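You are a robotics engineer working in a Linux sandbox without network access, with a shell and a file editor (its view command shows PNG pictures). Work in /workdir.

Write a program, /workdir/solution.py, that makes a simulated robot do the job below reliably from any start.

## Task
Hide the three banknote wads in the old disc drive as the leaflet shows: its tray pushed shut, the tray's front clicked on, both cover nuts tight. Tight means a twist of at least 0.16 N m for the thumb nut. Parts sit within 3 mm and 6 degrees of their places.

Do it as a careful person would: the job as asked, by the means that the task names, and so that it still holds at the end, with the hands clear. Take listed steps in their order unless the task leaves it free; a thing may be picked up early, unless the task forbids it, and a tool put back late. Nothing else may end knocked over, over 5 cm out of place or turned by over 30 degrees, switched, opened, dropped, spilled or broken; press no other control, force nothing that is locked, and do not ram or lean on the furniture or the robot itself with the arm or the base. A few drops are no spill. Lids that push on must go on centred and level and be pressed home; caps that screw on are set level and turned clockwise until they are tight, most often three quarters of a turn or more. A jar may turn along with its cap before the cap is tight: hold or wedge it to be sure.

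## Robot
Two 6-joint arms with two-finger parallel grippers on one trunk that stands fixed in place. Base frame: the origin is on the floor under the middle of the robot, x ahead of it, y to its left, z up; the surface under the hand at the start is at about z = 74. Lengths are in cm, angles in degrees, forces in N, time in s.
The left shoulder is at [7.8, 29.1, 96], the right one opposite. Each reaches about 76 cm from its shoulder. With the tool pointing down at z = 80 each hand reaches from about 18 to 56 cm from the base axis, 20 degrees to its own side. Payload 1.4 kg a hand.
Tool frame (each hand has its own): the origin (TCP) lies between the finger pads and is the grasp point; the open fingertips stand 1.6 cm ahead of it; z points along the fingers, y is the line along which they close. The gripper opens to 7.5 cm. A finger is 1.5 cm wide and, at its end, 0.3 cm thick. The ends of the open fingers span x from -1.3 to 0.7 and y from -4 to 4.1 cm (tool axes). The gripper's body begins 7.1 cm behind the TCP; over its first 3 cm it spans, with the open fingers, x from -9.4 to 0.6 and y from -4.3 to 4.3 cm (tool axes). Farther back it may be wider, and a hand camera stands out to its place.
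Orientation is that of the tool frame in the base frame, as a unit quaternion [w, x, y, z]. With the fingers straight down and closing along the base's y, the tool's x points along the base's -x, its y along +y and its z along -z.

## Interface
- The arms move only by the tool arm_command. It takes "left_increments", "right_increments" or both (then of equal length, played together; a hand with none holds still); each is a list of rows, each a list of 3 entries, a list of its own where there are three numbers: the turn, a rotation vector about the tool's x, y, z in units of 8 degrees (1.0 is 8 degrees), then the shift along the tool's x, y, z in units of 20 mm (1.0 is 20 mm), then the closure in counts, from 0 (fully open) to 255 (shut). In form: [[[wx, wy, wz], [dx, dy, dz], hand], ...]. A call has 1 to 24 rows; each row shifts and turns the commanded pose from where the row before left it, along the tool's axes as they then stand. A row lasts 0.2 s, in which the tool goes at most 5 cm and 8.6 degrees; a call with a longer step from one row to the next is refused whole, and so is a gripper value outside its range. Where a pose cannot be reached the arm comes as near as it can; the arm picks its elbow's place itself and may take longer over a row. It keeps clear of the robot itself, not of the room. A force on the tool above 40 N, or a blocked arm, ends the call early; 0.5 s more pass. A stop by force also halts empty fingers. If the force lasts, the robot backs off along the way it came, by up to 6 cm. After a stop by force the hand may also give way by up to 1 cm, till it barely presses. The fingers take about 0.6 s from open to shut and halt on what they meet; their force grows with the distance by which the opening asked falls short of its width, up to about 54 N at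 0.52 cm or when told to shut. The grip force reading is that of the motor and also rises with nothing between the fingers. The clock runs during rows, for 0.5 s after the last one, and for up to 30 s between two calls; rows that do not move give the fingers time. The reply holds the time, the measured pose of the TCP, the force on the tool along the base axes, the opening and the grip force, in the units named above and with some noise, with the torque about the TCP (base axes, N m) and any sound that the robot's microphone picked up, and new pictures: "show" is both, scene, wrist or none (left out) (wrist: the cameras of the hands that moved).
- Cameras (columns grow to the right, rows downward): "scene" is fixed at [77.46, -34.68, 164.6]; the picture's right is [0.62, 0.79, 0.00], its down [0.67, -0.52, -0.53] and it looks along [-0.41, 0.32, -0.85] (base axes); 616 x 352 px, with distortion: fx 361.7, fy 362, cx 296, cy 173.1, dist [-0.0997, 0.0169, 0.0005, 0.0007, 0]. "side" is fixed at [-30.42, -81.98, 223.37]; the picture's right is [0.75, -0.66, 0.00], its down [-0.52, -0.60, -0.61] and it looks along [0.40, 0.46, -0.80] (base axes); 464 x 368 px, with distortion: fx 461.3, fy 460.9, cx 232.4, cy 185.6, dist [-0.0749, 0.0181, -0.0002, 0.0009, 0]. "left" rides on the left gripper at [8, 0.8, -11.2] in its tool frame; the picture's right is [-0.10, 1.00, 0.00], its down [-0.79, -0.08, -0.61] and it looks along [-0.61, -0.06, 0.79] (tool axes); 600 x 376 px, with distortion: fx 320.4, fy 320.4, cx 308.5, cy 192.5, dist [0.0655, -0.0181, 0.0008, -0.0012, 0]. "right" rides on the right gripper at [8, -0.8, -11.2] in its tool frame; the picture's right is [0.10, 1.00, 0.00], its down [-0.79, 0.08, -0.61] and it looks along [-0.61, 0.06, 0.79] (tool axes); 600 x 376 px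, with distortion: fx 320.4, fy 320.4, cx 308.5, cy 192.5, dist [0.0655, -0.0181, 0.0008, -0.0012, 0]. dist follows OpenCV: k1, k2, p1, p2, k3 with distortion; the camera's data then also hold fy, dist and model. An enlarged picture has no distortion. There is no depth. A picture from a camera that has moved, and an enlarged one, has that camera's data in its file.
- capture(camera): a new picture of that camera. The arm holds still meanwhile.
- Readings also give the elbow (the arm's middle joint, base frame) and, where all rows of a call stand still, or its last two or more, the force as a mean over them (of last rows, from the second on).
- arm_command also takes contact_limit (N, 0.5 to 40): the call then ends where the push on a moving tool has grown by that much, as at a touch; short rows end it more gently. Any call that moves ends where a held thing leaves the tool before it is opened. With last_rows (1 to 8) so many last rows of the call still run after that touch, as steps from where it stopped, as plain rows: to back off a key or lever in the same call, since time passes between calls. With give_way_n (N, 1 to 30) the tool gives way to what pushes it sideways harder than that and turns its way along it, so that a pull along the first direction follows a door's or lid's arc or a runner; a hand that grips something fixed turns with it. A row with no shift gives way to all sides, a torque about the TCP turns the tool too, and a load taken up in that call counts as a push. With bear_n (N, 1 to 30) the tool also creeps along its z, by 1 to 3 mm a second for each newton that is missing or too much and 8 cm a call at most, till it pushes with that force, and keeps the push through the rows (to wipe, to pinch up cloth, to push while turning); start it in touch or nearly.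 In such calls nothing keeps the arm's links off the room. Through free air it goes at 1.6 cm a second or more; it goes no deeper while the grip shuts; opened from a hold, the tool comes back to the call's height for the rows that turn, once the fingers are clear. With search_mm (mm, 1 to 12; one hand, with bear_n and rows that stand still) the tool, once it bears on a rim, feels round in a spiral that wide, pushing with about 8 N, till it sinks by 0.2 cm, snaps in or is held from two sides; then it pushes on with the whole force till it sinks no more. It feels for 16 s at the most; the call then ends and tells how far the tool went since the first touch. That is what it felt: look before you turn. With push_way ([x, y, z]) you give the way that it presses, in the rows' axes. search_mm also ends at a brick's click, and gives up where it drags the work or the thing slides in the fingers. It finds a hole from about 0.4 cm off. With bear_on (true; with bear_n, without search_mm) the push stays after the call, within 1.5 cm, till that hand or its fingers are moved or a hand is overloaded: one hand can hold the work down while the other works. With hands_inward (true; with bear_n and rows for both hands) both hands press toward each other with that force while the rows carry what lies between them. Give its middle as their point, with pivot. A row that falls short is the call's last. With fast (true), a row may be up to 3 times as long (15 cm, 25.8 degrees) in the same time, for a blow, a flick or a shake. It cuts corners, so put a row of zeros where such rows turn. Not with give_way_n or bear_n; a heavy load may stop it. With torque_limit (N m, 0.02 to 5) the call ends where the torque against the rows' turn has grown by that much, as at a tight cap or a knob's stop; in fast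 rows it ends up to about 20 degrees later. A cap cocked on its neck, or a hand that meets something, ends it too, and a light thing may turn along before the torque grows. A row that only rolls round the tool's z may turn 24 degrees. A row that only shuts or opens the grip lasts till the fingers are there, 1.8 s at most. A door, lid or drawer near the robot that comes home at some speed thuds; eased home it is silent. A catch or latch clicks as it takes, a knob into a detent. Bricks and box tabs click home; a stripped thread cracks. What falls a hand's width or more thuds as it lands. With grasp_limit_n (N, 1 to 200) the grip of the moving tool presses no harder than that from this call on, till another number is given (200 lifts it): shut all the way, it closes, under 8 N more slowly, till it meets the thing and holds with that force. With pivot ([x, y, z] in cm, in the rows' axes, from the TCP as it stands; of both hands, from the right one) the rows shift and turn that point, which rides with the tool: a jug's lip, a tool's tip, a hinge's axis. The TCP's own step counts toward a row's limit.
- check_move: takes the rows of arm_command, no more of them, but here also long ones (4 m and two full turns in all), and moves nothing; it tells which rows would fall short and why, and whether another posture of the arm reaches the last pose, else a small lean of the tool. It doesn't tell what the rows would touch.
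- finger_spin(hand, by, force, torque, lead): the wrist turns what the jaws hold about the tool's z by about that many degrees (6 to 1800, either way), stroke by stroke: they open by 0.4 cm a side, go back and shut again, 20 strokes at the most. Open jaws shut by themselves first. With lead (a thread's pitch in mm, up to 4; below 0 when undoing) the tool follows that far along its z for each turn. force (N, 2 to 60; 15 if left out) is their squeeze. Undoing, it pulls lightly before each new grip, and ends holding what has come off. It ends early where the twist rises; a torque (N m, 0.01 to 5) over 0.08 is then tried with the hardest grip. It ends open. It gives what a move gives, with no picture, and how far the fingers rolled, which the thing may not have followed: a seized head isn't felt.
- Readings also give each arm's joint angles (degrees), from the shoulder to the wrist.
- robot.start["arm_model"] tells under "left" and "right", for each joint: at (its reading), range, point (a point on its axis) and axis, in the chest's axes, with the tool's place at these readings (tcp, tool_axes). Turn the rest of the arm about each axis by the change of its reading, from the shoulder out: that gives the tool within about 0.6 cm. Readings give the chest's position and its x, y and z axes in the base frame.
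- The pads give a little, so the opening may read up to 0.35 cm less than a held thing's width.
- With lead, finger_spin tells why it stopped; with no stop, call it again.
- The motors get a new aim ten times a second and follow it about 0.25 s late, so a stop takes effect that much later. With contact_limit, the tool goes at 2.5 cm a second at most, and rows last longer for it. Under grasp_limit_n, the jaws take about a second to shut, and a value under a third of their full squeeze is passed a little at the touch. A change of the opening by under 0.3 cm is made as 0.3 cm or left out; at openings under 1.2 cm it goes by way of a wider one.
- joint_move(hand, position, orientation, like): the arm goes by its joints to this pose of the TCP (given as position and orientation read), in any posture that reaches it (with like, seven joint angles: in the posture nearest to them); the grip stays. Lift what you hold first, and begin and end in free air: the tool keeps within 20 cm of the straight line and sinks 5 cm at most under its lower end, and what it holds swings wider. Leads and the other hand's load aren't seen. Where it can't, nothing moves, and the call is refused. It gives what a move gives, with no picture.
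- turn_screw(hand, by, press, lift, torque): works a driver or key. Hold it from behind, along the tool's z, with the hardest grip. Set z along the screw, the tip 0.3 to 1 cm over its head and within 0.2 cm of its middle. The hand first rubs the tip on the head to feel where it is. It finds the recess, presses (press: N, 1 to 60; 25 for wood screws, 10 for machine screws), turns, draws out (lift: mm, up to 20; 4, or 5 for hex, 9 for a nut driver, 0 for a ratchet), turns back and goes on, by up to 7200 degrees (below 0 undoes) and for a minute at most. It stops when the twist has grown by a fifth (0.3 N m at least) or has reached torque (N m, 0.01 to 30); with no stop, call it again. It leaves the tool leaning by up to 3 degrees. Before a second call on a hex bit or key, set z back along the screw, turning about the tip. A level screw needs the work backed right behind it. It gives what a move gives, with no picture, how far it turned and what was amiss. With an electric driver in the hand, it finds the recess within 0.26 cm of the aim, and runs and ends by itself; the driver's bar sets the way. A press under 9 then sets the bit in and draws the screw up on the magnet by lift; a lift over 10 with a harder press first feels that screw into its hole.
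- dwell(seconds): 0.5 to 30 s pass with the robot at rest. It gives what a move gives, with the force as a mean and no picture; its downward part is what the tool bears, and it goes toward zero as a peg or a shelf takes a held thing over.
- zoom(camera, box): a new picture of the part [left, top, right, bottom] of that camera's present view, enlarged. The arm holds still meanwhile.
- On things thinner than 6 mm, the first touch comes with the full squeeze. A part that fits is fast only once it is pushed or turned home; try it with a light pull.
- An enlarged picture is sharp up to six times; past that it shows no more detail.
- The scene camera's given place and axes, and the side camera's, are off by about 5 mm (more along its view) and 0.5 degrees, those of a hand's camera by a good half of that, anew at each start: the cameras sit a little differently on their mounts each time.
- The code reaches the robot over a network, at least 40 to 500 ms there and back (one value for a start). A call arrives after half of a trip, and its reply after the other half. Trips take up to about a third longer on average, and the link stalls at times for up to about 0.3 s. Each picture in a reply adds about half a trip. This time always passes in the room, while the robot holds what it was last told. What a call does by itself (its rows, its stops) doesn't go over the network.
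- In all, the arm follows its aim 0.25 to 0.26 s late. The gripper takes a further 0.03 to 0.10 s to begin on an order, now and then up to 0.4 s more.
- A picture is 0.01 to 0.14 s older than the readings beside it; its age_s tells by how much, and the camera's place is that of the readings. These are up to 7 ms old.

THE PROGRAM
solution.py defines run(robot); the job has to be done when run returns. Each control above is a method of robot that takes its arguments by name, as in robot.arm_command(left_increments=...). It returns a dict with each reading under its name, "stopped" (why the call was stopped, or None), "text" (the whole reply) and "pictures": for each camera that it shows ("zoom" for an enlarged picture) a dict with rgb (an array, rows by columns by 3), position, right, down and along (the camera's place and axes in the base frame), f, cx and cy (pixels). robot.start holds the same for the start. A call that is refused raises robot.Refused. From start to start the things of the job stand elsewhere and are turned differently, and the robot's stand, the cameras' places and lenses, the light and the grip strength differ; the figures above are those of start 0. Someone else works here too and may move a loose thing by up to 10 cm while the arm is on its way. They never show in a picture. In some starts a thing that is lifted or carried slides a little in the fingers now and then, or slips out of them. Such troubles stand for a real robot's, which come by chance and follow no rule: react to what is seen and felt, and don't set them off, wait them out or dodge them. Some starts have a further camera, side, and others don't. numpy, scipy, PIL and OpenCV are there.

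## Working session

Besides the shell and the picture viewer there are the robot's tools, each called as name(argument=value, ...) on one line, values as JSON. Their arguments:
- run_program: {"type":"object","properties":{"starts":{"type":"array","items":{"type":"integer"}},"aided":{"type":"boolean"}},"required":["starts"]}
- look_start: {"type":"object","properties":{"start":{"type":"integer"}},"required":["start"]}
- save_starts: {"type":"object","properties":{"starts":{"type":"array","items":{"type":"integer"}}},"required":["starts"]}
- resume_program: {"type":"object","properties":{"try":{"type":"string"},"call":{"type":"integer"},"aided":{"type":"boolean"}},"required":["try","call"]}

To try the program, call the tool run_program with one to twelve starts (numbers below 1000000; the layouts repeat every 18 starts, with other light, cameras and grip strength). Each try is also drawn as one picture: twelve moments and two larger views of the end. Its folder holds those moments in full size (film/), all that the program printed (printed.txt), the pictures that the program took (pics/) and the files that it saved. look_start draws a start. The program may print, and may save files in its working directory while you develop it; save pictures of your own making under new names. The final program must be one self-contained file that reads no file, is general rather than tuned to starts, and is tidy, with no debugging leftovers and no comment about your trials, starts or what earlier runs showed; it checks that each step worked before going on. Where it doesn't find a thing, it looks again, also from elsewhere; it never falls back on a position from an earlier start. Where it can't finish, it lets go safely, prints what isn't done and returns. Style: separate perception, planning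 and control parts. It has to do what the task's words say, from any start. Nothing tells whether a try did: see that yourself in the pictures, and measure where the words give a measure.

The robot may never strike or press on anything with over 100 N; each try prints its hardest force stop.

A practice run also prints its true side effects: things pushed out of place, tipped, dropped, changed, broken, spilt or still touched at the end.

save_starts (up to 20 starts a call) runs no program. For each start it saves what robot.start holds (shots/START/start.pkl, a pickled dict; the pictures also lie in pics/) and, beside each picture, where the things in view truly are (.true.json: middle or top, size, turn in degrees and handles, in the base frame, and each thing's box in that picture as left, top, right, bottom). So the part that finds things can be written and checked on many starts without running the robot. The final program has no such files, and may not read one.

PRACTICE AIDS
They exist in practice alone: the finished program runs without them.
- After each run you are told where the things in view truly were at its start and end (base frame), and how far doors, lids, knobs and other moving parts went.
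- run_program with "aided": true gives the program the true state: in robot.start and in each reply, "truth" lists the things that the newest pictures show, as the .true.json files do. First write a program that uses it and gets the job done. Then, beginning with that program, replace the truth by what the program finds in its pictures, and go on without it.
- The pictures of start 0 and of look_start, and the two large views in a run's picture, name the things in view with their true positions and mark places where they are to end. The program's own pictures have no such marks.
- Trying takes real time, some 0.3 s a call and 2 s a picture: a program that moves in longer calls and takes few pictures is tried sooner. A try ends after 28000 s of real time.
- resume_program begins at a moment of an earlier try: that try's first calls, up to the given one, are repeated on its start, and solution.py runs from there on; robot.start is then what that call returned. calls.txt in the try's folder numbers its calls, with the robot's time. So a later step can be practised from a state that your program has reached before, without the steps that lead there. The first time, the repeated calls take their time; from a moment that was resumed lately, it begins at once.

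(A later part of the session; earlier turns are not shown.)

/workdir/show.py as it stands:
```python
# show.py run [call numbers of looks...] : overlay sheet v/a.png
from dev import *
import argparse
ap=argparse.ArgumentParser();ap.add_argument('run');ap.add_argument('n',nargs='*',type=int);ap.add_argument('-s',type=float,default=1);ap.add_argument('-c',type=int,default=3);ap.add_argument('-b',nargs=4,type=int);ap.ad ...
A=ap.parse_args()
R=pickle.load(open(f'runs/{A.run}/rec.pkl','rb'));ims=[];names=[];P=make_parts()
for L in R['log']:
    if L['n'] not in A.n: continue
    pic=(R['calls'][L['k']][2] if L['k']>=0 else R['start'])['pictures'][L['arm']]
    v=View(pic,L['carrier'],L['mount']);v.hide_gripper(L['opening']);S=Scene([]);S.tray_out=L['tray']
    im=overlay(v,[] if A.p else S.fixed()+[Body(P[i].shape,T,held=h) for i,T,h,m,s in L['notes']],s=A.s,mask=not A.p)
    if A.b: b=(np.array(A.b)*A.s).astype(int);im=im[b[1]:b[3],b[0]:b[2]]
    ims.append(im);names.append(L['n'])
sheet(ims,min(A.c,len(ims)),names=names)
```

run_program(starts=[1,10,4,12,13,2])

```text
start 1: the program ran to its end; ended at 396 s after 267 calls; force stops 0; side effects: none; picture: runs/029_start1/film.png
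truly, at the start (base frame, cm): green banknote wad middle [25.6, 23.5, 75.3], turned -90.0 degrees; green banknote wad middle [25.6, 14.5, 75.3], turned -90.0 degrees; dummy circuit card middle [42.3, -40.5, 76.1], turned -90.0 degrees; slim banknote wad middle [27.3, -40.0, 75.8], turned -90.0 degrees; drive cover middle [40.3, 18.1, 76.1], turned -90.0 degrees; tray front middle [22.2, -7.7, 75.4], turned 70.0 degrees; thumb nut middle [24.3, -20.5, 75.5], turned -90.0 degrees; thumb nut middle [24.3, -26.5, 75.5], turned -90.0 degrees; old drive tray middle [38.3, -22.8, 78.0], slid to 12.5 (shut 0.0, open 12.5); blue parts board middle [34.8, -10.0, 74.8], turned -90.0 degrees; old disc drive middle [38.3, -7.0, 77.3], turned -90.0 degrees; disc drive leaflet middle [65.4, 1.6, 87.3], turned -90.0 degrees
truly, at the end (base frame, cm): green banknote wad middle [38.3, -4.3, 75.6], turned -90.0 degrees; green banknote wad middle [38.3, -11.3, 75.6], turned -90.0 degrees; dummy circuit card middle [38.3, -7.5, 76.9], turned -90.0 degrees; slim banknote wad middle [38.2, -10.1, 78.1], turned -90.0 degrees; drive cover middle [40.3, 18.1, 76.1], turned -90.0 degrees; tray front middle [22.2, -7.6, 75.4], turned 69.0 degrees; thumb nut middle [24.3, -20.5, 75.5], turned -90.0 degrees; thumb nut middle [24.3, -26.5, 75.5], turned -90.0 degrees; old drive tray middle [38.3, -10.2, 78.0], slid to 0.0 (shut 0.0, open 12.5); blue parts board middle [34.8, -10.0, 74.8], turned -90.0 degrees; old disc drive middle [38.3, -6.9, 77.3], turned -90.0 degrees
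truly, parts that move: old drive tray slides from 0 (shut) to 125 (open) mm: 125 at the start, -0 to 125 on the way, 0 at the end
62 Starting over: stopped in row 1 (left hand): the held thing left the tool; the commanded pose is now the measured one
266 Stopped: the hands cannot stand the tray front up. Not done: tray front clicked on; cover on; first nut tight; second nut tight
267 end 267 cpu 67

start 10: the program ran to its end; ended at 913 s after 632 calls; force stops 0; side effects: none; picture: runs/029_start10/film.png
truly, at the start (base frame, cm): green banknote wad middle [41.3, 22.7, 75.3], turned 77.0 degrees; green banknote wad middle [40.6, 14.5, 75.3], turned -90.0 degrees; dummy circuit card middle [57.3, -40.5, 76.1], turned -90.0 degrees; slim banknote wad middle [42.3, -40.0, 75.8], turned -90.0 degrees; drive cover middle [55.3, 18.2, 76.1], turned -90.0 degrees; tray front middle [40.6, -8.1, 75.4], turned -25.0 degrees; thumb nut middle [40.5, -22.0, 75.5], turned 178.0 degrees; thumb nut middle [39.3, -26.5, 75.5], turned -90.0 degrees; blue parts board middle [49.8, -10.0, 74.8], turned -90.0 degrees; old drive tray middle [53.3, -22.8, 78.0], slid to 12.5 (shut 0.0, open 12.5); old disc drive middle [53.3, -7.0, 77.3], turned -90.0 degrees
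truly, at the end (base frame, cm): green banknote wad middle [53.3, -4.3, 75.6], turned -90.0 degrees; green banknote wad middle [53.2, -11.4, 75.6], turned -90.0 degrees; dummy circuit card middle [53.3, -7.5, 76.9], turned -90.0 degrees; slim banknote wad middle [53.3, -10.0, 78.1], turned -90.0 degrees; drive cover middle [46.2, 16.2, 76.1], turned -90.0 degrees; tray front middle [53.3, -17.6, 78.3], turned -90.0 degrees; thumb nut middle [40.5, -22.0, 75.5], turned 178.0 degrees; thumb nut middle [39.3, -26.5, 75.5], turned -90.0 degrees
truly, parts that move: old drive tray slides from 0 (shut) to 125 (open) mm: 125 at the start, -0 to 125 on the way, 0 at the end
495 snap
552 Starting over: the hand does not get where it should be
561 Starting over: the hand does not get where it should be
568 Starting over: the hand does not get where it should be
575 Starting over: the hand does not get where it should be
582 Starting over: the hand does not get where it should be
590 Starting over: the hand does not get where it should be
597 Starting over: the hand does not get where it should be
604 Starting over: the hand does not get where it should be
612 Starting over: the hand does not get where it should be
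612 Stopped: it went wrong again and again. Not done: cover on; first nut tight; second nut tight
632 end 632 cpu 86

start 4: the program ran to its end; ended at 650 s after 477 calls; force stops 0; side effects: none; picture: runs/029_start4/film.png
truly, at the start (base frame, cm): green banknote wad middle [40.6, 38.5, 75.3], turned -90.0 degrees; green banknote wad middle [40.0, 31.1, 75.3], turned 83.0 degrees; dummy circuit card middle [57.3, -25.5, 76.1], turned -90.0 degrees; slim banknote wad middle [42.3, -25.0, 75.8], turned -90.0 degrees; drive cover middle [55.3, 33.2, 76.1], turned -90.0 degrees; tray front middle [39.1, 8.0, 75.6], turned -180.0 degrees; thumb nut middle [38.3, -4.0, 75.5], turned 31.0 degrees; thumb nut middle [37.6, -10.7, 75.5], turned -13.0 degrees; old disc drive middle [53.3, 8.0, 77.3], turned -90.0 degrees; blue parts board middle [49.8, 5.0, 74.8], turned -90.0 degrees; backup drive box middle [52.8, -70.2, 75.6], turned -90.0 degrees; old drive tray middle [53.3, -7.8, 78.0], slid to 12.5 (shut 0.0, open 12.5)
truly, at the end (base frame, cm): green banknote wad middle [53.2, 10.8, 75.6], turned -90.0 degrees; green banknote wad middle [53.3, 3.7, 75.6], turned -90.0 degrees; dummy circuit card middle [53.2, 7.6, 76.9], turned -90.0 degrees; slim banknote wad middle [53.3, 4.9, 78.1], turned -90.0 degrees; drive cover middle [46.6, 31.1, 76.1], turned -90.0 degrees; tray front middle [53.3, -2.6, 78.3], turned -90.0 degrees; thumb nut middle [38.3, -4.0, 75.5], turned 31.0 degrees; thumb nut middle [37.6, -10.7, 75.5], turned -13.0 degrees
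truly, parts that move: old drive tray slides from 0 (shut) to 125 (open) mm: 125 at the start, -0 to 125 on the way, 0 at the end
366 snap
395 Starting over: the hand does not get where it should be
403 Starting over: the hand does not get where it should be
410 Starting over: the hand does not get where it should be
417 Starting over: the hand does not get where it should be
425 Starting over: the hand does not get where it should be
432 Starting over: the hand does not get where it should be
441 Starting over: the hand does not get where it should be
448 Starting over: the hand does not get where it should be
457 Starting over: the hand does not get where it should be
457 Stopped: it went wrong again and again. Not done: cover on; first nut tight; second nut tight
477 end 477 cpu 81

start 12: the program ran to its end; ended at 524 s after 397 calls; force stops 0; side effects: none; picture: runs/029_start12/film.png
truly, at the start (base frame, cm): green banknote wad middle [28.7, 23.5, 75.3], turned 134.0 degrees; green banknote wad middle [30.6, 14.5, 75.3], turned -90.0 degrees; dummy circuit card middle [47.3, -40.5, 76.1], turned -90.0 degrees; slim banknote wad middle [32.3, -40.0, 75.8], turned -90.0 degrees; drive cover middle [45.3, 18.1, 76.1], turned -90.0 degrees; tray front middle [29.2, -7.0, 75.6], turned 180.0 degrees; thumb nut middle [29.3, -20.5, 75.5], turned -90.0 degrees; thumb nut middle [29.3, -26.5, 75.5], turned -90.0 degrees; old drive tray middle [43.3, -22.8, 78.0], slid to 12.5 (shut 0.0, open 12.5); blue parts board middle [39.8, -10.0, 74.8], turned -90.0 degrees; old disc drive middle [43.3, -7.0, 77.3], turned -90.0 degrees; disc drive leaflet middle [70.6, -10.9, 87.3], turned -86.0 degrees
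truly, at the end (base frame, cm): green banknote wad middle [43.4, -4.4, 75.6], turned -90.0 degrees; green banknote wad middle [43.2, -11.4, 75.6], turned -90.0 degrees; dummy circuit card middle [43.3, -7.5, 76.9], turned -90.0 degrees; slim banknote wad middle [43.3, -10.0, 78.1], turned -90.0 degrees; drive cover middle [36.6, 16.2, 76.1], turned -90.0 degrees; tray front middle [43.3, -17.6, 78.3], turned -90.0 degrees; thumb nut middle [29.3, -20.5, 75.5], turned -90.0 degrees; thumb nut middle [29.3, -26.5, 75.5], turned -90.0 degrees; old drive tray middle [43.3, -10.2, 78.0], slid to 0.0 (shut 0.0, open 12.5); blue parts board middle [39.8, -10.0, 74.8], turned -90.0 degrees
truly, parts that move: old drive tray slides from 0 (shut) to 125 (open) mm: 125 at the start, -0 to 125 on the way, 0 at the end
290 snap
315 Starting over: the hand does not get where it should be
323 Starting over: the hand does not get where it should be
331 Starting over: the hand does not get where it should be
339 Starting over: the hand does not get where it should be
348 Starting over: the hand does not get where it should be
356 Starting over: the hand does not get where it should be
364 Starting over: the hand does not get where it should be
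373 Starting over: the hand does not get where it should be
380 Starting over: the hand does not get where it should be
380 Stopped: it went wrong again and again. Not done: cover on; first nut tight; second nut tight
397 end 397 cpu 73

start 13: the program ran to its end; ended at 611 s after 474 calls; force stops 0; side effects: none; picture: runs/029_start13/film.png
truly, at the start (base frame, cm): green banknote wad middle [38.7, 35.1, 75.3], turned 30.0 degrees; green banknote wad middle [38.8, 23.1, 75.3], turned -10.0 degrees; dummy circuit card middle [57.3, -30.5, 76.1], turned -90.0 degrees; slim banknote wad middle [42.3, -30.0, 75.8], turned -90.0 degrees; drive cover middle [55.3, 28.1, 76.1], turned -90.0 degrees; tray front middle [39.2, 3.0, 75.6], turned 180.0 degrees; thumb nut middle [39.3, -10.5, 75.5], turned -90.0 degrees; thumb nut middle [37.8, -18.1, 75.5], turned 55.0 degrees; old disc drive middle [53.3, 3.0, 77.3], turned -90.0 degrees; blue parts board middle [49.8, 0.0, 74.8], turned -90.0 degrees; old drive tray middle [53.3, -12.8, 78.0], slid to 12.5 (shut 0.0, open 12.5)
truly, at the end (base frame, cm): green banknote wad middle [53.4, 5.7, 75.6], turned -90.0 degrees; green banknote wad middle [53.4, -1.3, 75.6], turned -90.0 degrees; dummy circuit card middle [53.4, 2.5, 76.9], turned -90.0 degrees; slim banknote wad middle [53.3, 0.0, 78.1], turned -90.0 degrees; drive cover middle [46.4, 26.0, 76.1], turned -90.0 degrees; tray front middle [53.3, -7.6, 78.3], turned -90.0 degrees; thumb nut middle [39.3, -10.5, 75.5], turned -90.0 degrees; thumb nut middle [37.8, -18.1, 75.5], turned 55.0 degrees
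truly, parts that move: old drive tray slides from 0 (shut) to 125 (open) mm: 125 at the start, -0 to 125 on the way, 0 at the end
365 snap
395 Starting over: the hand does not get where it should be
403 Starting over: the hand does not get where it should be
411 Starting over: the hand does not get where it should be
418 Starting over: the hand does not get where it should be
425 Starting over: the hand does not get where it should be
433 Starting over: the hand does not get where it should be
441 Starting over: the hand does not get where it should be
448 Starting over: the hand does not get where it should be
456 Starting over: the hand does not get where it should be
456 Stopped: it went wrong again and again. Not done: cover on; first nut tight; second nut tight
474 end 474 cpu 73

start 2: the program ran to its end; ended at 711 s after 470 calls; force stops 0; side effects: none; picture: runs/029_start2/film.png
truly, at the start (base frame, cm): green banknote wad middle [36.3, 25.0, 75.3], turned -73.0 degrees; green banknote wad middle [34.2, 15.5, 75.3], turned 95.0 degrees; dummy circuit card middle [52.3, -40.5, 76.1], turned -90.0 degrees; slim banknote wad middle [37.3, -40.0, 75.8], turned -90.0 degrees; drive cover middle [50.3, 18.1, 76.1], turned -90.0 degrees; tray front middle [34.2, -7.0, 75.6], turned 180.0 degrees; thumb nut middle [34.3, -20.5, 75.5], turned -90.0 degrees; thumb nut middle [34.3, -26.5, 75.5], turned -90.0 degrees; old drive tray middle [48.3, -22.8, 78.0], slid to 12.5 (shut 0.0, open 12.5); blue parts board middle [44.8, -10.0, 74.8], turned -90.0 degrees; old disc drive middle [48.3, -7.0, 77.3], turned -90.0 degrees
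truly, at the end (base frame, cm): green banknote wad middle [48.3, -4.4, 75.6], turned -90.0 degrees; green banknote wad middle [48.3, -11.3, 75.6], turned -90.0 degrees; dummy circuit card middle [48.3, -7.5, 76.9], turned -90.0 degrees; slim banknote wad middle [48.3, -10.0, 78.1], turned -90.0 degrees; drive cover middle [41.8, 16.0, 76.1], turned -90.0 degrees; tray front middle [48.3, -17.6, 78.3], turned -90.0 degrees; thumb nut middle [34.3, -20.5, 75.5], turned -90.0 degrees; thumb nut middle [34.3, -26.5, 75.5], turned -90.0 degrees; old drive tray middle [48.3, -10.2, 78.0], slid to 0.0 (shut 0.0, open 12.5)
truly, parts that move: old drive tray slides from 0 (shut) to 125 (open) mm: 125 at the start, -0 to 125 on the way, 0 at the end
364 snap
389 Starting over: the hand does not get where it should be
397 Starting over: the hand does not get where it should be
405 Starting over: the hand does not get where it should be
413 Starting over: the hand does not get where it should be
420 Starting over: the hand does not get where it should be
429 Starting over: the hand does not get where it should be
437 Starting over: the hand does not get where it should be
445 Starting over: the hand does not get where it should be
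454 Starting over: the hand does not get where it should be
454 Stopped: it went wrong again and again. Not done: cover on; first nut tight; second nut tight
470 end 470 cpu 81
```

```bash
cd /workdir && awk '/===== 7/{f=1} f' runs/029_start10/log.txt | cut -c1-230 | head -50; echo; awk '/===== 6/{f=1} f' runs/029_start1/log.txt | cut -c1-230 | head -30; sed -n 46,75p runs/029_start1/log.txt | cut -c1-200
```

```text
===== 7 cover on call 499 cpu 80
 499  seat cover
 499    fetch cover
 499      transfer cover -> (<left p-5 h90 w1.82> [-7.00 23.00 0.00 y-0.0 t0.0] False) (0) 
 499      pick cover <left p-5 h90 w1.82>
 504        look left 0.87 [ 0.26 -0.36 -0.08 -0.19  0.02 -0.33] cover:0.88/106[1.94 25.19 0.02 y0.2 t0.1]
 506        look left 0.86 [-0.14  0.04  0.05 -0.1   0.06 -0.05] cover:0.90/65[2.03 25.17 -0.01 y0.1 t0.2]
 509        settle [2.03 25.25 4.96 y90.1 t175.2] 0.15 -> None (2) [-0.    0.07 -0.11  0.16  0.5   0.15]
 511        look left 0.90 [ 0.04 -0.01  0.05 -0.01 -0.17 -0.05] cover:0.95/68[2.01 25.17 -0.01 y0.1 t0.2]
 512        settle [2.02 25.25 3.15 y90.1 t175.2] 0.09 2.00 -> None (1) [0.02 0.03 0.01 0.12 0.29 0.09]
 513        shut 50 -> None (1) (1.96, 50.8)
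 515        look left 0.89 [-0.01 -0.01 -0.01  0.    0.02 -0.02] cover*:0.89/72[1.45 25.27 1.44 y0.1 t1.7]
 515      pick  -> True (16) 
 515      set_down cover [-7.00 23.00 0.00 y-0.0 t0.0]
 517        look left 0.84 [ 0.07  0.01  0.06  0.02 -0.13  0.11] cover*:0.88/73[-7.27 23.19 1.54 y0.3 t1.1]
 520        settle [-7.01 23.12 3.94 y89.9 t174.9] 0.15 12.63 3 -> None (3) [ 0.07 -0.18  0.27 -0.46 -0.38 -0.25]
 526        lower [-7.01 23.12 2.99 y89.9 t174.9] 0 0.50 -> 0.13 (6) [-0.13 -0.11 -0.13 -0.2  -0.09 -0.14]
 526        release cover
 530        look left 0.88 [-0.    0.11  0.01  0.09  0.04  0.1 ] cover:0.89/90[-6.87 23.12 0.01 y0.0 t0.4]
 530      transfer cover -> (<right p35 h90 w1.82> [0.00 0.12 3.00 y-0.0 t0.0] True) (0) 
 530      pick cover <right p35 h90 w1.82>
 534        look right 0.85 [ 0.02 -0.11 -0.04 -0.23 -0.   -0.09] cover:0.92/112[-6.86 23.14 0.02 y0.0 t0.3]
 536        look right 0.85 [-0.04  0.03 -0.01  0.02  0.03  0.05] cover:0.91/82[-6.85 23.12 0.02 y0.0 t0.2]
 537        settle [-6.84 19.88 5.03 y90.0 t144.8] 0.15 -> None (0) [ 0.11  0.02 -0.25  0.18 -0.1  -0.25]
 539        look right 0.84 [ 0.09 -0.08  0.03 -0.04 -0.12 -0.07] cover:0.88/96[-6.89 23.23 0.01 y0.0 t0.3]
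 542        settle [-6.88 19.99 3.22 y90.0 t144.8] 0.09 2.00 -> None (3) [-0.02 -0.02 -0.02 -0.19  0.13  0.02]
 543        shut 50 -> None (1) (1.93, 50.9)
 545        look right 0.68 [-0.03 -0.01 -0.03 -0.03  0.07  0.02] cover*:0.88/56[-7.54 22.50 0.95 y0.2 t2.7]
 545      pick  -> True (15) 
 545    fetch  -> [0.00 0.12 3.00 y-0.0 t0.0] (46) 
 545    insert cover [0.00 0.12 3.00 y-0.0 t0.0] 0.17
 545      line_up cover [0.00 0.12 3.00 y-0.0 t0.0] [[-6.   0.   3.2] [ 0.   0.   3. ] [ 0.   0.   1.5]]
 547        look right 0.65 [-0.04  0.02 -0.    0.05  0.09  0.04] cover*:0.88/61[-6.58 -0.56 5.91 y-0.2 t2.1]
 550        settle [-6.01 -3.09 9.42 y89.9 t144.8] 0.15 12.63 3 -> None (3) [-0.03  0.31  0.17  0.41 -0.11  0.22]
 551        look right 0.59 [-0.   -0.02 -0.01 -0.02  0.04 -0.04] cover*:0.93/55[-6.10 -0.06 5.90 y-0.0 t0.4]
Starting over: the hand does not get where it should be
 552  regroup 
 554    look right 0.63 [-0.   -0.02 -0.03 -0.06  0.01 -0.01] cover*:0.89/52[-6.64 -0.20 7.18 y0.0 t1.6]
===== 7 cover on call 554 cpu 82
 554  seat cover
 554    fetch cover
 554    fetch  -> [0.00 0.12 3.00 y-0.0 t0.0] (0) 
 554    insert cover [0.00 0.12 3.00 y-0.0 t0.0] 0.17
 554      line_up cover [0.00 0.12 3.00 y-0.0 t0.0] [[-6.   0.   3.2] [ 0.   0.   3. ] [ 0.   0.   1.5]]
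 556        look right 0.74 [ 0.    0.01  0.02  0.01 -0.01  0.02] cover*:0.92/52[-6.07 -0.15 6.98 y-0.1 t0.5]
 559        settle [-6.01 -3.08 9.41 y89.8 t144.9] 0.15 12.63 3 -> None (3) [0.14 0.03 0.09 0.18 0.14 0.01]
 560        look right 0.61 [-0.02  0.   -0.01 -0.    0.04  0.01] cover*:0.91/54[-6.08 -0.04 6.09 y-0.1 t0.0]
Starting over: the hand does not get where it should be
 561  regroup 
 563    look right 0.76 [-0.   -0.   -0.   -0.02  0.01  0.01] cover*:0.90/50[-6.41 -0.12 7.62 y-0.0 t0.8]

===== 6 tray front clicked on call 254 cpu 62
 254  click_on tray front
 254    set_on_pins tray front
 254      fetch tray front
 254        is_upright tray front
 254          inspect tray front
 254            view_from .. [-18.13 -15.42  17.79]
 257              look right 0.65 [-0.16 -0.14 -0.09 -0.56  0.2   0.16] card:0.41/14 wad:0.92/50[-0.04 -3.17 2.98 y-0.2 t0.1] front:0.57/103 cover:0.55/3
 257            view_from  -> View (3) 
 257            view_from .. [-4.08  8.2  17.79]
 262              look left 0.67 [ 0.04  0.13 -0.13  0.49 -0.15  0.14] wad:0.75/19[-0.02 -3.15 2.97 y-0.3 t0.1] front:0.46/86 nut:0.22/1 nut:0.27/1
 262            view_from  -> View (5) 
 262            view_from .. [-19.74 -18.14  14.69]
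 266              look right 0.69 [-0.04 -0.08 -0.04 -0.21  0.13 -0.09] wad:0.91/56[-0.02 -3.13 2.99 y-0.3 t0.2] front:0.51/100 cover:0.62/3 nut:0.92/29
 266            view_from  -> View (4) 
 266        is_upright  -> False (12) 
 266        turn_over tray front
 266          turn_over tray front -> (None None None) (0) 
Stopped: the hands cannot stand the tray front up. Not done: tray front clicked on; cover on; first nut tight; second nut tight
 266  clear_hands 
end 267 cpu 67
  44    release thick wad
  48    look right 0.84 [-0.   -0.01 -0.01 -0.01  0.03 -0.05] wad:0.94/103[0.04 -4.36 0.18 y-0.1 t0.2] front:0.08/4 cover:0.57/8
===== 2 second thick wad into its pocket call 48 cpu 55
  48  seat thick wad
  48    fetch thick wad
  48      transfer thick wad -> (<left p0 h-0 w5.08> [0.00 2.60 0.26 y-0.0 t0.0] True) (0) 
  48      pick thick wad <left p0 h-0 w5.08>
  51        look left 0.81 [-0.01 -0.07  0.12 -0.41 -0.23  0.01] wad:0.95/106[-12.71 30.58 -0.04 y-0.0 t0.0] cover:0.95/64
  53        look left 0.85 [-0.04 -0.08 -0.04 -0.16  0.05 -0.12] wad:0.95/107[-12.70 30.58 -0.04 y0.1 t0.0] cover:0.93/39
  56        settle [-12.70 30.58 3.49 y0.1 t180.0] 0.15 -> None (2) [ 0.06 -0.02  0.01 -0.01 -0.25  0.09]
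  58        look left 0.80 [-0.   -0.02  0.   -0.03  0.05 -0.01] wad:0.92/108[-12.70 30.58 -0.05 y0.1 t0.0] cover:0.89/20
  59        settle [-12.70 30.58 1.68 y0.1 t180.0] 0.09 2.00 -> None (1) [ 0.03  0.04  0.06 -0.   -0.19  0.13]
  60        shut 15 -> None (1) (5.04, 13.1)
  62        STOPPED stopped in row 1 (left hand): the held thing left the tool; the commanded pose is now the measured one
Starting over: stopped in row 1 (left hand): the held thing left the tool; the commanded pose is now the measured one
  62  regroup 
  65    look left 0.81 [ 0.01 -0.02 -0.   -0.02 -0.06 -0.08] cover:0.95/95
===== 2 second thick wad into its pocket call 65 cpu 56
  65  seat thick wad
  65    fetch thick wad
  65      recover thick wad
  65        view_from [[-16.55  17.46   0.  ] [-16.55  43.46   0.  ] [ -7.88  17.46   0.  ] [ -7.88  43.46   0.  ]] [-21.87  30.46  24.14] None
  68          look left 0.80 [-0.01  0.01 -0.01 -0.02  0.01  0.16] wad:0.84/16 cover:0.95/92
  68        view_from  -> View (3) 
  68        find (View) thick wad Scene (-12.22 30.46) (14 21) 5.50 -> True (0) ('[-12.40 30.58 -0.01 y-1.1 t0.0]', array([ 0.11, -0.55], dtype=float32))
  68      transfer thick wad -> (<left p5 h-90 w6.48> [0.00 2.60 0.26 y-0.0 t0.0] True) (0) 
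  68      pick thick wad <left p5 h-90 w6.48>
  70        look left 0.82 [ 0.02  0.04  0.01  0.07 -0.    0.22] wad:0.96/106[-12.42 30.56 -0.02 y-1.1 t0.0] cover:0.84/75
  72        look left 0.81 [-0.02 -0.04 -0.02  0.08  0.1  -0.2 ] wad:0.93/108[-12.43 30.56 -0.02 y-1.1 t0.1] cover:0.83/58
  77        settle [-12.42 30.65 3.56 y-91.1 t175.0] 0.15 -> None (4) [-0.1   0.02 -0.13  0.18  0.33 -0.24]
```

```bash
cd /workdir && for s in 1 10 4 12 13 2; do echo "--- $s"; grep -n "=====\| lower \|transfer" runs/029_start$s/log.txt | cut -c1-150 | awk '/===== 7/{c++} c<2'; done
```

```text
--- 1
3:===== 0 finding the parts call 0 cpu 5
19:===== 1 first thick wad into its pocket call 4 cpu 53
22:   4      transfer thick wad -> (<right p0 h-0 w5.08> [0.00 -4.40 0.26 y-0.0 t0.0] True) (0) 
44:  44      lower [0.02 -4.40 1.86 y-0.0 t179.7] 4.12 -> 0.02 (8) [-0.04  0.03 -0.02 -0.16  0.06  0.1 ]
48:===== 2 second thick wad into its pocket call 48 cpu 55
51:  48      transfer thick wad -> (<left p0 h-0 w5.08> [0.00 2.60 0.26 y-0.0 t0.0] True) (0) 
63:===== 2 second thick wad into its pocket call 65 cpu 56
71:  68      transfer thick wad -> (<left p5 h-90 w6.48> [0.00 2.60 0.26 y-0.0 t0.0] True) (0) 
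89: 102      lower [-0.00 2.79 1.84 y-89.8 t175.3] 4.12 -> 0.07 (9) [-0.12 -0.09 -0.07 -0.32 -0.2  -0.19]
93:===== 3 circuit card onto its posts call 106 cpu 59
96: 106      transfer circuit card -> (<right p0 h-30 w2.8> [0.00 -0.60 1.50 y-0.0 t0.0] True) (0) 
118: 158      lower [0.09 -0.65 3.26 y-30.0 t179.7] 9.47 -> 0.09 (12) [ 0.04 -0.08 -0.09 -0.21 -0.26 -0.03]
122:===== 4 tray pushed shut call 162 cpu 60
129:===== 5 slim wad into the tray call 207 cpu 61
132: 207      transfer slim wad -> (<right p0 h-0 w5.08> [0.00 -3.12 3.05 y-0.0 t0.0] True) (0) 
155: 250      lower [0.10 -3.11 4.65 y-0.1 t180.0] 4.12 -> 0.00 (4) [-0.03  0.04 -0.    0.15 -0.26 -0.07]
159:===== 6 tray front clicked on call 254 cpu 62
--- 10
3:===== 0 finding the parts call 0 cpu 4
19:===== 1 first thick wad into its pocket call 4 cpu 57
22:   4      transfer thick wad -> (<right p25 h90 w6.48> [0.00 -4.40 0.26 y-0.0 t0.0] True) (0) 
44:  45      lower [-0.03 -5.44 1.70 y89.4 t149.7] 4.12 -> 0.95 (7) [-0.11 -0.05 -0.95  0.04 -0.27  0.03]
49:  74      lower [-0.07 -5.35 1.73 y89.4 t150.4] 4.12 -> 0.43 (24) [-0.03 -0.21 -0.43 -0.3   0.1  -0.14]
58:  98      lower [-0.02 -5.47 1.73 y89.4 t150.4] 4.12 -> 0.91 (5) [-0.1   0.04 -0.91 -0.11  0.    0.19]
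68: 131      lower [0.04 -5.31 1.74 y89.4 t150.4] 4.12 -> 0.83 (6) [-0.04  0.02 -0.83 -0.12 -0.08  0.19]
75: 145      lower [-0.14 -5.41 1.75 y89.4 t150.3] 4.12 -> 0.72 (6) [-0.09  0.04 -0.72 -0.12 -0.37  0.23]
80: 155      lower [0.09 -5.45 1.77 y89.4 t150.2] 4.12 -> 0.77 (5) [-0.07  0.   -0.77 -0.2   0.15  0.17]
87: 183      lower [-0.06 -5.22 1.78 y89.4 t150.1] 4.12 -> 0.12 (18) [-0.01 -0.08 -0.12 -0.22 -0.01 -0.13]
91:===== 2 second thick wad into its pocket call 187 cpu 65
94: 187      transfer thick wad -> (<left p0 h180 w5.08> [-13.00 17.00 0.00 y90.0 t0.0] False) (0) 
107: 212        lower [-12.99 17.05 1.57 y-89.9 t179.7] 0 0.50 -> 0.09 (8) [ 0.08  0.08 -0.09 -0.07 -0.28  0.14]
110: 216      transfer thick wad -> (<right p20 h-0 w5.08> [0.00 2.60 0.26 y-0.0 t0.0] True) (0) 
128: 244      lower [-0.53 2.60 1.88 y-0.1 t160.6] 4.12 -> 0.03 (7) [-0.13  0.03 -0.03  0.18 -0.28  0.05]
132:===== 3 circuit card onto its posts call 248 cpu 67
135: 248      transfer circuit card -> (<right p15 h-0 w2.8> [0.00 -0.60 1.50 y-0.0 t0.0] True) (0) 
160: 300      lower [-0.31 -0.60 3.23 y-0.0 t165.5] 9.47 -> 0.08 (16) [-0.07  0.   -0.08 -0.11  0.44 -0.02]
164:===== 4 tray pushed shut call 304 cpu 70
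171:===== 5 slim wad into the tray call 348 cpu 70
174: 348      transfer slim wad -> (<right p15 h-0 w5.08> [0.00 -3.12 3.05 y-0.0 t0.0] True) (0) 
192: 371      lower [-0.15 -3.11 4.64 y-0.2 t165.5] 4.12 -> -0.01 (5) [-0.06 -0.1   0.01 -0.14  0.05 -0.09]
196:===== 6 tray front clicked on call 375 cpu 72
234: 429          lower [-14.96 20.94 2.15 y90.1 t179.7] 0 0.50 -> 0.17 (9) [-0.05  0.01 -0.17  0.06  0.3   0.07]
239: 433        transfer tray front -> (<right p20 h90 w1.21> [0.00 -10.66 3.44 y-90.0 t0.0] True) (0) 
261: 472        lower [-0.39 -10.66 5.53 y-0.1 t160.3] 7.18 -> -0.08 (8) [ 0.02 -0.01  0.08  0.08 -0.03  0.08]
271:===== 7 cover on call 499 cpu 80
274: 499      transfer cover -> (<left p-5 h90 w1.82> [-7.00 23.00 0.00 y-0.0 t0.0] False) (0) 
287: 526        lower [-7.01 23.12 2.99 y89.9 t174.9] 0 0.50 -> 0.13 (6) [-0.13 -0.11 -0.13 -0.2  -0.09 -0.14]
290: 530      transfer cover -> (<right p35 h90 w1.82> [0.00 0.12 3.00 y-0.0 t0.0] True) (0) 
--- 4
3:===== 0 finding the parts call 0 cpu 4
26:===== 1 first thick wad into its pocket call 8 cpu 56
29:   8      transfer thick wad -> (<left p30 h-90 w6.48> [0.00 -4.40 0.26 y-0.0 t0.0] True) (0) 
40:  16      transfer thick wad -> (<left p30 h-90 w6.48> [0.00 -4.40 0.26 y-0.0 t0.0] True) (0) 
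60:  51      lower [0.01 -3.89 1.94 y-89.9 t149.8] 4.12 -> 0.01 (8) [-0.04 -0.   -0.01  0.03 -0.3   0.08]
64:===== 2 second thick wad into its pocket call 55 cpu 61
67:  55      transfer thick wad -> (<left p15 h-0 w5.08> [0.00 2.60 0.26 y-0.0 t0.0] True) (0) 
89:  95      lower [-0.29 2.65 2.07 y-0.1 t165.3] 4.12 -> 0.09 (15) [-0.09 -0.13 -0.09 -0.17 -0.11 -0.14]
93:===== 3 circuit card onto its posts call 99 cpu 63
96:  99      transfer circuit card -> (<right p35 h30 w2.8> [0.00 -0.60 1.50 y-0.0 t0.0] True) (0) 
121: 161      lower [-0.20 -0.67 3.30 y30.3 t144.4] 9.47 -> 0.86 (20) [-0.14 -0.04 -0.86 -0.29  0.39  0.09]
130: 205      lower [-0.67 -0.92 3.50 y30.0 t144.1] 9.47 -> 0.08 (24) [ 0.11 -0.12 -0.08 -0.64  0.35 -0.25]
134:===== 4 tray pushed shut call 209 cpu 67
141:===== 5 slim wad into the tray call 253 cpu 67
144: 253      transfer slim wad -> (<right p35 h-0 w5.08> [0.00 -3.12 3.05 y-0.0 t0.0] True) (0) 
164: 302      lower [-0.59 -3.12 4.54 y-0.1 t145.3] 4.12 -> 0.12 (17) [-0.02 -0.05 -0.12  0.14  0.2  -0.02]
168:===== 6 tray front clicked on call 306 cpu 70
181: 313        transfer tray front -> (<left p30 h90 w1.21> [0.00 -10.66 3.44 y-90.0 t0.0] True) (0) 
203: 344        lower [-0.54 -10.68 5.44 y-0.3 t150.8] 7.18 -> -0.01 (6) [ 0.03  0.04  0.01  0.1  -0.01 -0.03]
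213:===== 7 cover on call 370 cpu 74
216: 370      transfer cover -> (<left p20 h-90 w1.82> [0.00 0.12 3.00 y-0.0 t0.0] True) (0) 
--- 12
3:===== 0 finding the parts call 0 cpu 4
19:===== 1 first thick wad into its pocket call 4 cpu 55
22:   4      transfer thick wad -> (<right p5 h-0 w5.08> [0.00 -4.40 0.26 y-0.0 t0.0] True) (0) 
40:  32      lower [-0.15 -4.40 2.17 y-0.2 t175.0] 4.12 -> 0.01 (8) [-0.03  0.03 -0.01  0.2  -0.    0.  ]
44:===== 2 second thick wad into its pocket call 36 cpu 57
47:  36      transfer thick wad -> (<left p5 h-0 w5.08> [0.00 2.60 0.26 y-0.0 t0.0] True) (0) 
67:  70      lower [-0.08 2.63 1.89 y0.0 t175.1] 4.12 -> 0.02 (4) [-0.04  0.02 -0.02 -0.35 -0.33  0.05]
71:===== 3 circuit card onto its posts call 74 cpu 58
74:  74      transfer circuit card -> (<right p0 h-30 w2.8> [0.00 -0.60 1.50 y-0.0 t0.0] True) (0) 
98: 113      lower [0.05 -0.65 3.26 y-30.0 t179.7] 9.47 -> 0.07 (11) [-0.03  0.   -0.07  0.1   0.15 -0.07]
102:===== 4 tray pushed shut call 117 cpu 61
109:===== 5 slim wad into the tray call 159 cpu 61
112: 159      transfer slim wad -> (<right p0 h-0 w5.08> [0.00 -3.12 3.05 y-0.0 t0.0] True) (0) 
134: 195      lower [0.01 -3.12 4.53 y-0.3 t179.5] 4.12 -> 0.02 (4) [-0.08  0.   -0.02  0.25 -0.33  0.06]
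138:===== 6 tray front clicked on call 199 cpu 62
151: 208        transfer tray front -> (<right p0 h-90 w1.21> [3.00 -21.00 0.76 y180.0 t0.0] False) (0) 
164: 230          lower [2.99 -20.95 2.29 y90.3 t179.5] 0 0.50 -> 0.06 (8) [-0.02 -0.03 -0.06  0.07 -0.3   0.1 ]
169: 234        transfer tray front -> (<right p0 h90 w1.21> [0.00 -10.66 3.44 y-90.0 t0.0] True) (0) 
191: 268        lower [0.01 -10.69 5.25 y0.2 t179.4] 7.18 -> -0.05 (5) [ 0.01  0.02  0.05 -0.08 -0.22 -0.08]
201:===== 7 cover on call 294 cpu 67
204: 294      transfer cover -> (<left p20 h-90 w1.82> [0.00 0.12 3.00 y-0.0 t0.0] True) (0) 
--- 13
3:===== 0 finding the parts call 0 cpu 4
19:===== 1 first thick wad into its pocket call 4 cpu 53
22:   4      transfer thick wad -> (<left p30 h-0 w5.08> [0.00 -4.40 0.26 y-0.0 t0.0] True) (0) 
42:  53      lower [-0.49 -4.40 1.91 y0.1 t150.2] 4.12 -> 0.08 (16) [-0.23 -0.2  -0.08 -0.22  0.48 -0.3 ]
46:===== 2 second thick wad into its pocket call 57 cpu 55
49:  57      transfer thick wad -> (<left p25 h-90 w6.48> [0.00 2.60 0.26 y-0.0 t0.0] True) (0) 
67:  93      lower [0.02 2.99 2.06 y-90.0 t155.2] 4.12 -> 0.04 (13) [-0.03  0.02 -0.04 -0.19 -0.5   0.09]
71:===== 3 circuit card onto its posts call 97 cpu 57
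74:  97      transfer circuit card -> (<right p25 h30 w2.8> [0.00 -0.60 1.50 y-0.0 t0.0] True) (0) 
96: 154      lower [-0.34 -0.81 3.28 y30.1 t155.1] 9.47 -> 0.12 (22) [-0.15  0.21 -0.12  0.19  0.27  0.22]
100:===== 4 tray pushed shut call 158 cpu 61
107:===== 5 slim wad into the tray call 201 cpu 62
110: 201      transfer slim wad -> (<right p25 h-0 w5.08> [0.00 -3.12 3.05 y-0.0 t0.0] True) (0) 
130: 244      lower [-0.42 -3.12 4.74 y0.2 t157.0] 4.12 -> 0.00 (17) [-0.   -0.13 -0.    0.   -0.25 -0.06]
134:===== 6 tray front clicked on call 248 cpu 63
147: 255        transfer tray front -> (<right p0 h-90 w1.21> [-9.00 -21.00 0.76 y-0.0 t0.0] False) (0) 
160: 279          lower [-9.01 -20.90 2.11 y-89.6 t177.6] 0 0.50 -> -0.04 (5) [-0.15  0.47  0.04  1.57  0.38 -0.01]
165: 283        transfer tray front -> (<right p15 h90 w1.21> [0.00 -10.66 3.44 y-90.0 t0.0] True) (0) 
189: 338        lower [-0.37 -10.69 5.45 y0.6 t167.2] 7.18 -> -0.00 (7) [-0.11 -0.08  0.    0.05  0.15 -0.12]
199:===== 7 cover on call 369 cpu 68
202: 369      transfer cover -> (<left p-20 h90 w1.82> [0.00 0.12 3.00 y-0.0 t0.0] True) (0) 
--- 2
3:===== 0 finding the parts call 0 cpu 3
19:===== 1 first thick wad into its pocket call 4 cpu 59
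22:   4      transfer thick wad -> (<left p-5 h180 w5.08> [-11.00 15.00 0.00 y30.0 t0.0] False) (0) 
35:  34        lower [-11.09 14.94 1.44 y-150.2 t174.9] 0 0.50 -> 0.12 (13) [-0.17 -0.03 -0.12 -0.23  0.27 -0.17]
38:  38      transfer thick wad -> (<right p10 h-0 w5.08> [0.00 -4.40 0.26 y-0.0 t0.0] True) (0) 
58:  73      lower [-0.10 -4.38 1.86 y-0.3 t170.2] 4.12 -> 0.02 (9) [ 0.03 -0.02 -0.02 -0.05 -0.46 -0.06]
62:===== 2 second thick wad into its pocket call 77 cpu 63
65:  77      transfer thick wad -> (<left p25 h-0 w5.08> [0.00 2.60 0.26 y-0.0 t0.0] True) (0) 
83: 124      lower [-0.42 2.61 1.96 y-0.2 t155.4] 4.12 -> 0.02 (20) [-0.22 -0.13 -0.02 -0.31  0.09  0.07]
87:===== 3 circuit card onto its posts call 128 cpu 64
90: 128      transfer circuit card -> (<right p0 h90 w2.8> [0.00 -0.60 1.50 y-0.0 t0.0] True) (0) 
114: 179      lower [-0.02 -0.55 3.26 y89.9 t179.3] 9.47 -> 0.16 (8) [-0.03  0.01 -0.16  0.03  0.28  0.14]
118:===== 4 tray pushed shut call 183 cpu 66
125:===== 5 slim wad into the tray call 225 cpu 67
128: 225      transfer slim wad -> (<right p5 h-0 w5.08> [0.00 -3.12 3.05 y-0.0 t0.0] True) (0) 
151: 263      lower [-0.00 -3.11 4.64 y0.0 t175.3] 4.12 -> 0.01 (4) [-0.11 -0.03 -0.01  0.07  0.02  0.08]
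155:===== 6 tray front clicked on call 267 cpu 68
168: 276        transfer tray front -> (<right p0 h-90 w1.21> [7.00 -21.00 0.76 y180.0 t0.0] False) (0) 
181: 295          lower [6.97 -21.06 2.07 y90.2 t179.2] 0 0.50 -> 0.00 (4) [-0.06  0.07 -0.   -0.07 -0.06  0.01]
186: 299        transfer tray front -> (<right p0 h90 w1.21> [0.00 -10.66 3.44 y-90.0 t0.0] True) (0) 
208: 339        lower [0.01 -10.67 5.15 y0.2 t179.7] 7.18 -> 0.08 (11) [-0.01  0.01 -0.08  0.04 -0.29  0.05]
218:===== 7 cover on call 368 cpu 73
221: 368      transfer cover -> (<left p30 h-90 w1.82> [0.00 0.12 3.00 y-0.0 t0.0] True) (0) 
```

```bash
cd /workdir && sed -n 22,90p runs/029_start10/log.txt | cut -c1-210; OMP_NUM_THREADS=1 python3 show.py 029_start10 $(sed -n 22,60p runs/029_start10/log.txt | grep " look " | awk '{print $1}' | sed -n '3,8p') -c 3 -s 1
```

```text
   4      transfer thick wad -> (<right p25 h90 w6.48> [0.00 -4.40 0.26 y-0.0 t0.0] True) (0) 
   4      pick thick wad <right p25 h90 w6.48>
   8        look right 0.85 [ 0.09 -0.32 -0.4  -0.65  0.23 -0.02] wad:0.93/107[-12.74 21.52 -0.02 y-0.1 t0.0] wad:0.87/82 cover:0.85/60
  10        look right 0.87 [-0.06  0.06 -0.05 -0.14  0.02  0.28] wad:0.91/105[-12.73 21.51 -0.02 y-0.2 t0.0] wad:0.87/81 cover:0.92/49
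  16        settle [-12.73 21.04 3.64 y89.8 t155.0] 0.15 -> None (5) [-0.07 -0.11 -0.16 -0.4   0.44 -0.05]
  18        look right 0.85 [ 0.01  0.    0.   -0.05 -0.04  0.  ] wad:0.90/104[-12.73 21.52 -0.02 y-0.2 t0.1] wad:0.82/80 cover:0.91/48
  20        settle [-12.73 21.06 1.83 y89.8 t154.9] 0.09 2.00 -> None (2) [-0.07  0.01 -0.11  0.02  0.12  0.04]
  21        shut 15 -> None (1) (6.44, 14.5)
  23        look right 0.86 [-0.04 -0.01 -0.05 -0.07  0.05  0.04] wad*:0.82/49[-12.90 21.36 2.07 y0.4 t0.9] wad:0.92/43 cover:0.92/50
  23      pick  -> True (19) 
  23    fetch  -> [0.00 -4.40 0.26 y-0.0 t0.0] (19) 
  23    insert thick wad [0.00 -4.40 0.26 y-0.0 t0.0] 0.17
  23      line_up thick wad [0.00 -4.40 0.26 y-0.0 t0.0] [[0.   0.   2.2 ] [0.   0.   0.85]]
  25        look right 0.81 [ 0.17  0.02  0.11  0.28  0.05 -0.47] wad*:0.79/73[0.09 -4.56 3.43 y-0.7 t0.8] wad:0.53/10 front:0.79/74 cover:0.81/10
  26        settle [-0.00 -4.99 4.17 y89.5 t155.7] 0.15 4.12 3 -> None (1) [-0.07 -0.03 -0.02  0.1  -0.48 -0.3 ]
  27        look right 0.81 [ 0.1  -0.12  0.05  0.09 -0.02 -0.12] wad*:0.80/73[0.10 -4.47 2.47 y0.0 t0.5] wad:0.46/6 front:0.77/64 cover:0.75/7
  30        settle [-0.00 -4.99 2.83 y89.5 t155.7] 0.15 4.12 3 -> None (3) [ 0.25 -0.    0.27  0.09 -0.49 -0.23]
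  31        look right 0.78 [ 0.   -0.03 -0.08 -0.01  0.02 -0.02] wad*:0.47/47[-0.15 -4.08 0.78 y0.1 t6.0] front:0.64/42
  34        settle [-0.03 -5.47 2.66 y89.5 t149.8] 0.06 4.12 -> None (3) [ 0.02  0.02  0.01 -0.08 -0.04  0.02]
  35        look right 0.71 [ 0.02  0.13  0.05  0.1  -0.13  0.13] wad*:0.46/35[0.04 -4.30 1.17 y0.1 t0.2] wad:0.08/1 front:0.59/17 cover:0.54/4
  37        settle [-0.03 -5.46 2.65 y89.5 t149.8] 0.06 4.12 -> None (2) [ 0.04  0.02 -0.06 -0.11 -0.06 -0.05]
  38        look right 0.72 [-0.03  0.   -0.04 -0.03  0.05 -0.05] wad*:0.49/35[-0.00 -4.37 1.28 y0.1 t0.3] wad:0.14/2 front:0.53/19 cover:0.49/4
  45      lower [-0.03 -5.44 1.70 y89.4 t149.7] 4.12 -> 0.95 (7) [-0.11 -0.05 -0.95  0.04 -0.27  0.03]
  46      line_up thick wad [-0.04 -4.36 0.26 y-0.0 t0.0] [[0.   0.   0.85]]
  47        look right 0.73 [ 0.06 -0.11 -0.02  0.   -0.02 -0.16] wad*:0.62/46[0.11 -4.37 1.67 y-0.0 t0.8] wad:0.33/4 front:0.67/22 cover:0.60/4
  49        settle [-0.07 -5.34 2.68 y89.4 t150.4] 0.15 4.12 3 -> None (2) [ 0.12  0.06 -0.01  0.3  -0.65 -0.22]
  50        look right 0.73 [-0.02 -0.02  0.01  0.01  0.06 -0.02] wad*:0.49/34[-0.11 -4.38 1.11 y0.2 t0.5] wad:0.25/3 front:0.66/20 cover:0.35/2
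  74      lower [-0.07 -5.35 1.73 y89.4 t150.4] 4.12 -> 0.43 (24) [-0.03 -0.21 -0.43 -0.3   0.1  -0.14]
  75      line_up thick wad [0.01 -4.48 0.26 y-0.0 t0.0] [[0.   0.   0.85]]
  76        look right 0.72 [ 0.04  0.01  0.02  0.03 -0.08  0.11] wad*:0.49/34[0.03 -4.09 1.05 y0.1 t0.3] wad:0.06/1 front:0.67/13 cover:0.59/4
  78        settle [-0.02 -5.46 2.67 y89.4 t150.4] 0.15 4.12 3 -> None (2) [-0.03 -0.1   0.01 -0.21  0.01  0.12]
  79        look right 0.70 [-0.01  0.1   0.    0.03 -0.02  0.18] wad*:0.51/34[0.07 -4.32 1.08 y-0.0 t0.2] wad:0.09/2 front:0.60/15 cover:0.58/4
  86        settle [-0.02 -5.47 2.68 y89.4 t150.4] 0.06 4.12 -> None (7) [ 0.04 -0.04 -0.03  0.08 -0.42 -0.05]
  87        look right 0.66 [ 0.04 -0.1  -0.05  0.    0.03 -0.15] wad*:0.50/34[0.06 -4.37 1.12 y0.2 t0.4] wad:0.31/3 front:0.64/18 cover:0.17/1
  92        settle [-0.02 -5.47 2.68 y89.4 t150.4] 0.06 4.12 -> None (5) [ 0.03 -0.04  0.05  0.26 -0.05 -0.11]
  93        look right 0.72 [ 0.01  0.03  0.06  0.11 -0.01  0.13] wad*:0.49/34[-0.02 -4.43 1.07 y0.1 t0.1] wad:0.24/3 front:0.56/18 cover:0.45/2
  98      lower [-0.02 -5.47 1.73 y89.4 t150.4] 4.12 -> 0.91 (5) [-0.1   0.04 -0.91 -0.11  0.    0.19]
  99      line_up thick wad [0.06 -4.32 0.26 y-0.0 t0.0] [[0.   0.   0.85]]
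 100        look right 0.68 [-0.1   0.15 -0.04  0.04  0.12  0.18] wad*:0.49/34[-0.08 -4.56 1.35 y-0.2 t0.6] wad:0.22/3 front:0.64/27 cover:0.62/4
 101        settle [0.04 -5.30 2.69 y89.4 t150.4] 0.15 4.12 3 -> None (1) [-0.11 -0.01 -0.21 -0.18  0.1  -0.01]
 102        look right 0.73 [ 0.01 -0.05 -0.03 -0.04  0.04 -0.03] wad*:0.50/34[0.32 -4.29 1.28 y-0.1 t0.6] wad:0.17/2 front:0.60/15 cover:0.47/4
 112        settle [0.04 -5.31 2.69 y89.4 t150.4] 0.06 4.12 -> None (10) [-0.02  0.03 -0.03  0.06  0.14  0.02]
 113        look right 0.66 [-0.03  0.1   0.04 -0.03  0.01  0.1 ] wad*:0.51/34[0.15 -4.39 1.21 y-0.2 t0.1] wad:0.22/3 front:0.66/17 cover:0.56/4
 123        settle [0.04 -5.30 2.69 y89.4 t150.4] 0.06 4.12 -> None (10) [-0.03 -0.04 -0.06 -0.19  0.08  0.02]
 124        look right 0.56 [ 0.04 -0.04 -0.03 -0.03 -0.05 -0.06] wad*:0.51/34[-0.03 -4.14 1.17 y0.2 t0.1] wad:0.18/3 front:0.60/19 cover:0.33/4
 125        settle [0.04 -5.31 2.69 y89.4 t150.4] 0.06 4.12 -> None (1) [ 0.03  0.   -0.   -0.1  -0.03  0.07]
 131      lower [0.04 -5.31 1.74 y89.4 t150.4] 4.12 -> 0.83 (6) [-0.04  0.02 -0.83 -0.12 -0.08  0.19]
 132      line_up thick wad [-0.12 -4.42 0.26 y-0.0 t0.0] [[0.   0.   0.85]]
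 133        look right 0.71 [ 0.03 -0.03  0.02 -0.02 -0.02  0.  ] wad*:0.52/34[-0.13 -4.34 1.34 y-0.2 t0.7] wad:0.27/3 front:0.66/28 cover:0.54/4
 133        settle [-0.14 -5.41 2.70 y89.4 t150.3] 0.15 4.12 3 -> None (0) [-0.   -0.09 -0.23  0.1  -0.65  0.25]
 134        look right 0.70 [ 0.01 -0.03 -0.01 -0.05 -0.01 -0.02] wad*:0.51/34[-0.07 -4.32 1.33 y-0.2 t0.5] wad:0.20/3 front:0.63/26 cover:0.47/4
 138        settle [-0.14 -5.41 2.70 y89.4 t150.3] 0.06 4.12 -> None (4) [-0.04 -0.01 -0.03  0.06 -0.42 -0.  ]
 139        look right 0.73 [-0.04  0.02 -0.02  0.02  0.08  0.  ] wad*:0.51/34[-0.09 -4.44 1.13 y-0.0 t0.4] wad:0.26/3 front:0.64/22 cover:0.51/3
 145      lower [-0.14 -5.41 1.75 y89.4 t150.3] 4.12 -> 0.72 (6) [-0.09  0.04 -0.72 -0.12 -0.37  0.23]
 146      line_up thick wad [0.11 -4.47 0.26 y-0.0 t0.0] [[0.   0.   0.85]]
 147        look right 0.73 [-0.03  0.06  0.01  0.05  0.04  0.08] wad*:0.47/34[-0.20 -4.47 1.16 y-0.1 t0.9] wad:0.24/4 front:0.66/26 cover:0.61/3
 149        settle [0.09 -5.45 2.72 y89.4 t150.2] 0.15 4.12 3 -> None (2) [-0.02 -0.01  0.05  0.07 -0.    0.32]
 150        look right 0.71 [ 0.03 -0.01 -0.01  0.05 -0.03 -0.03] wad*:0.42/34[0.13 -4.54 0.94 y-0.4 t0.1] front:0.56/18 cover:0.50/3
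 155      lower [0.09 -5.45 1.77 y89.4 t150.2] 4.12 -> 0.77 (5) [-0.07  0.   -0.77 -0.2   0.15  0.17]
 156      line_up thick wad [-0.04 -4.26 0.26 y-0.0 t0.0] [[0.   0.   0.85]]
 157        look right 0.78 [ 0.    0.01  0.02 -0.05 -0.03  0.04] wad*:0.55/34[0.32 -4.48 1.51 y-0.1 t0.1] wad:0.32/4 front:0.67/19 cover:0.56/4
 159        settle [-0.06 -5.23 2.72 y89.4 t150.1] 0.15 4.12 3 -> None (2) [ 0.07  0.01 -0.04  0.05 -0.63 -0.08]
 160        look right 0.70 [ 0.04 -0.05  0.    0.01 -0.02 -0.12] wad*:0.50/34[-0.10 -4.32 1.13 y0.1 t0.6] wad:0.22/3 front:0.59/21 cover:0.49/4
 164        settle [-0.06 -5.22 2.73 y89.4 t150.1] 0.06 4.12 -> None (4) [ 0.02 -0.01 -0.07 -0.21 -0.1  -0.02]
 165        look right 0.73 [-0.   -0.02  0.02 -0.04  0.01 -0.02] wad*:0.50/34[0.02 -4.26 1.25 y0.0 t0.1] wad:0.21/3 front:0.59/18 cover:0.44/4
 183      lower [-0.06 -5.22 1.78 y89.4 t150.1] 4.12 -> 0.12 (18) [-0.01 -0.08 -0.12 -0.22 -0.01 -0.13]
 183    insert  -> True (160) 
 183    release thick wad
 187    look right 0.83 [ 0.04 -0.04 -0.02 -0.01 -0.04 -0.06] wad:0.85/61[-0.04 -4.31 0.19 y-0.3 t0.2] wad:0.51/13 front:0.76/60 cover:0.74/9
```

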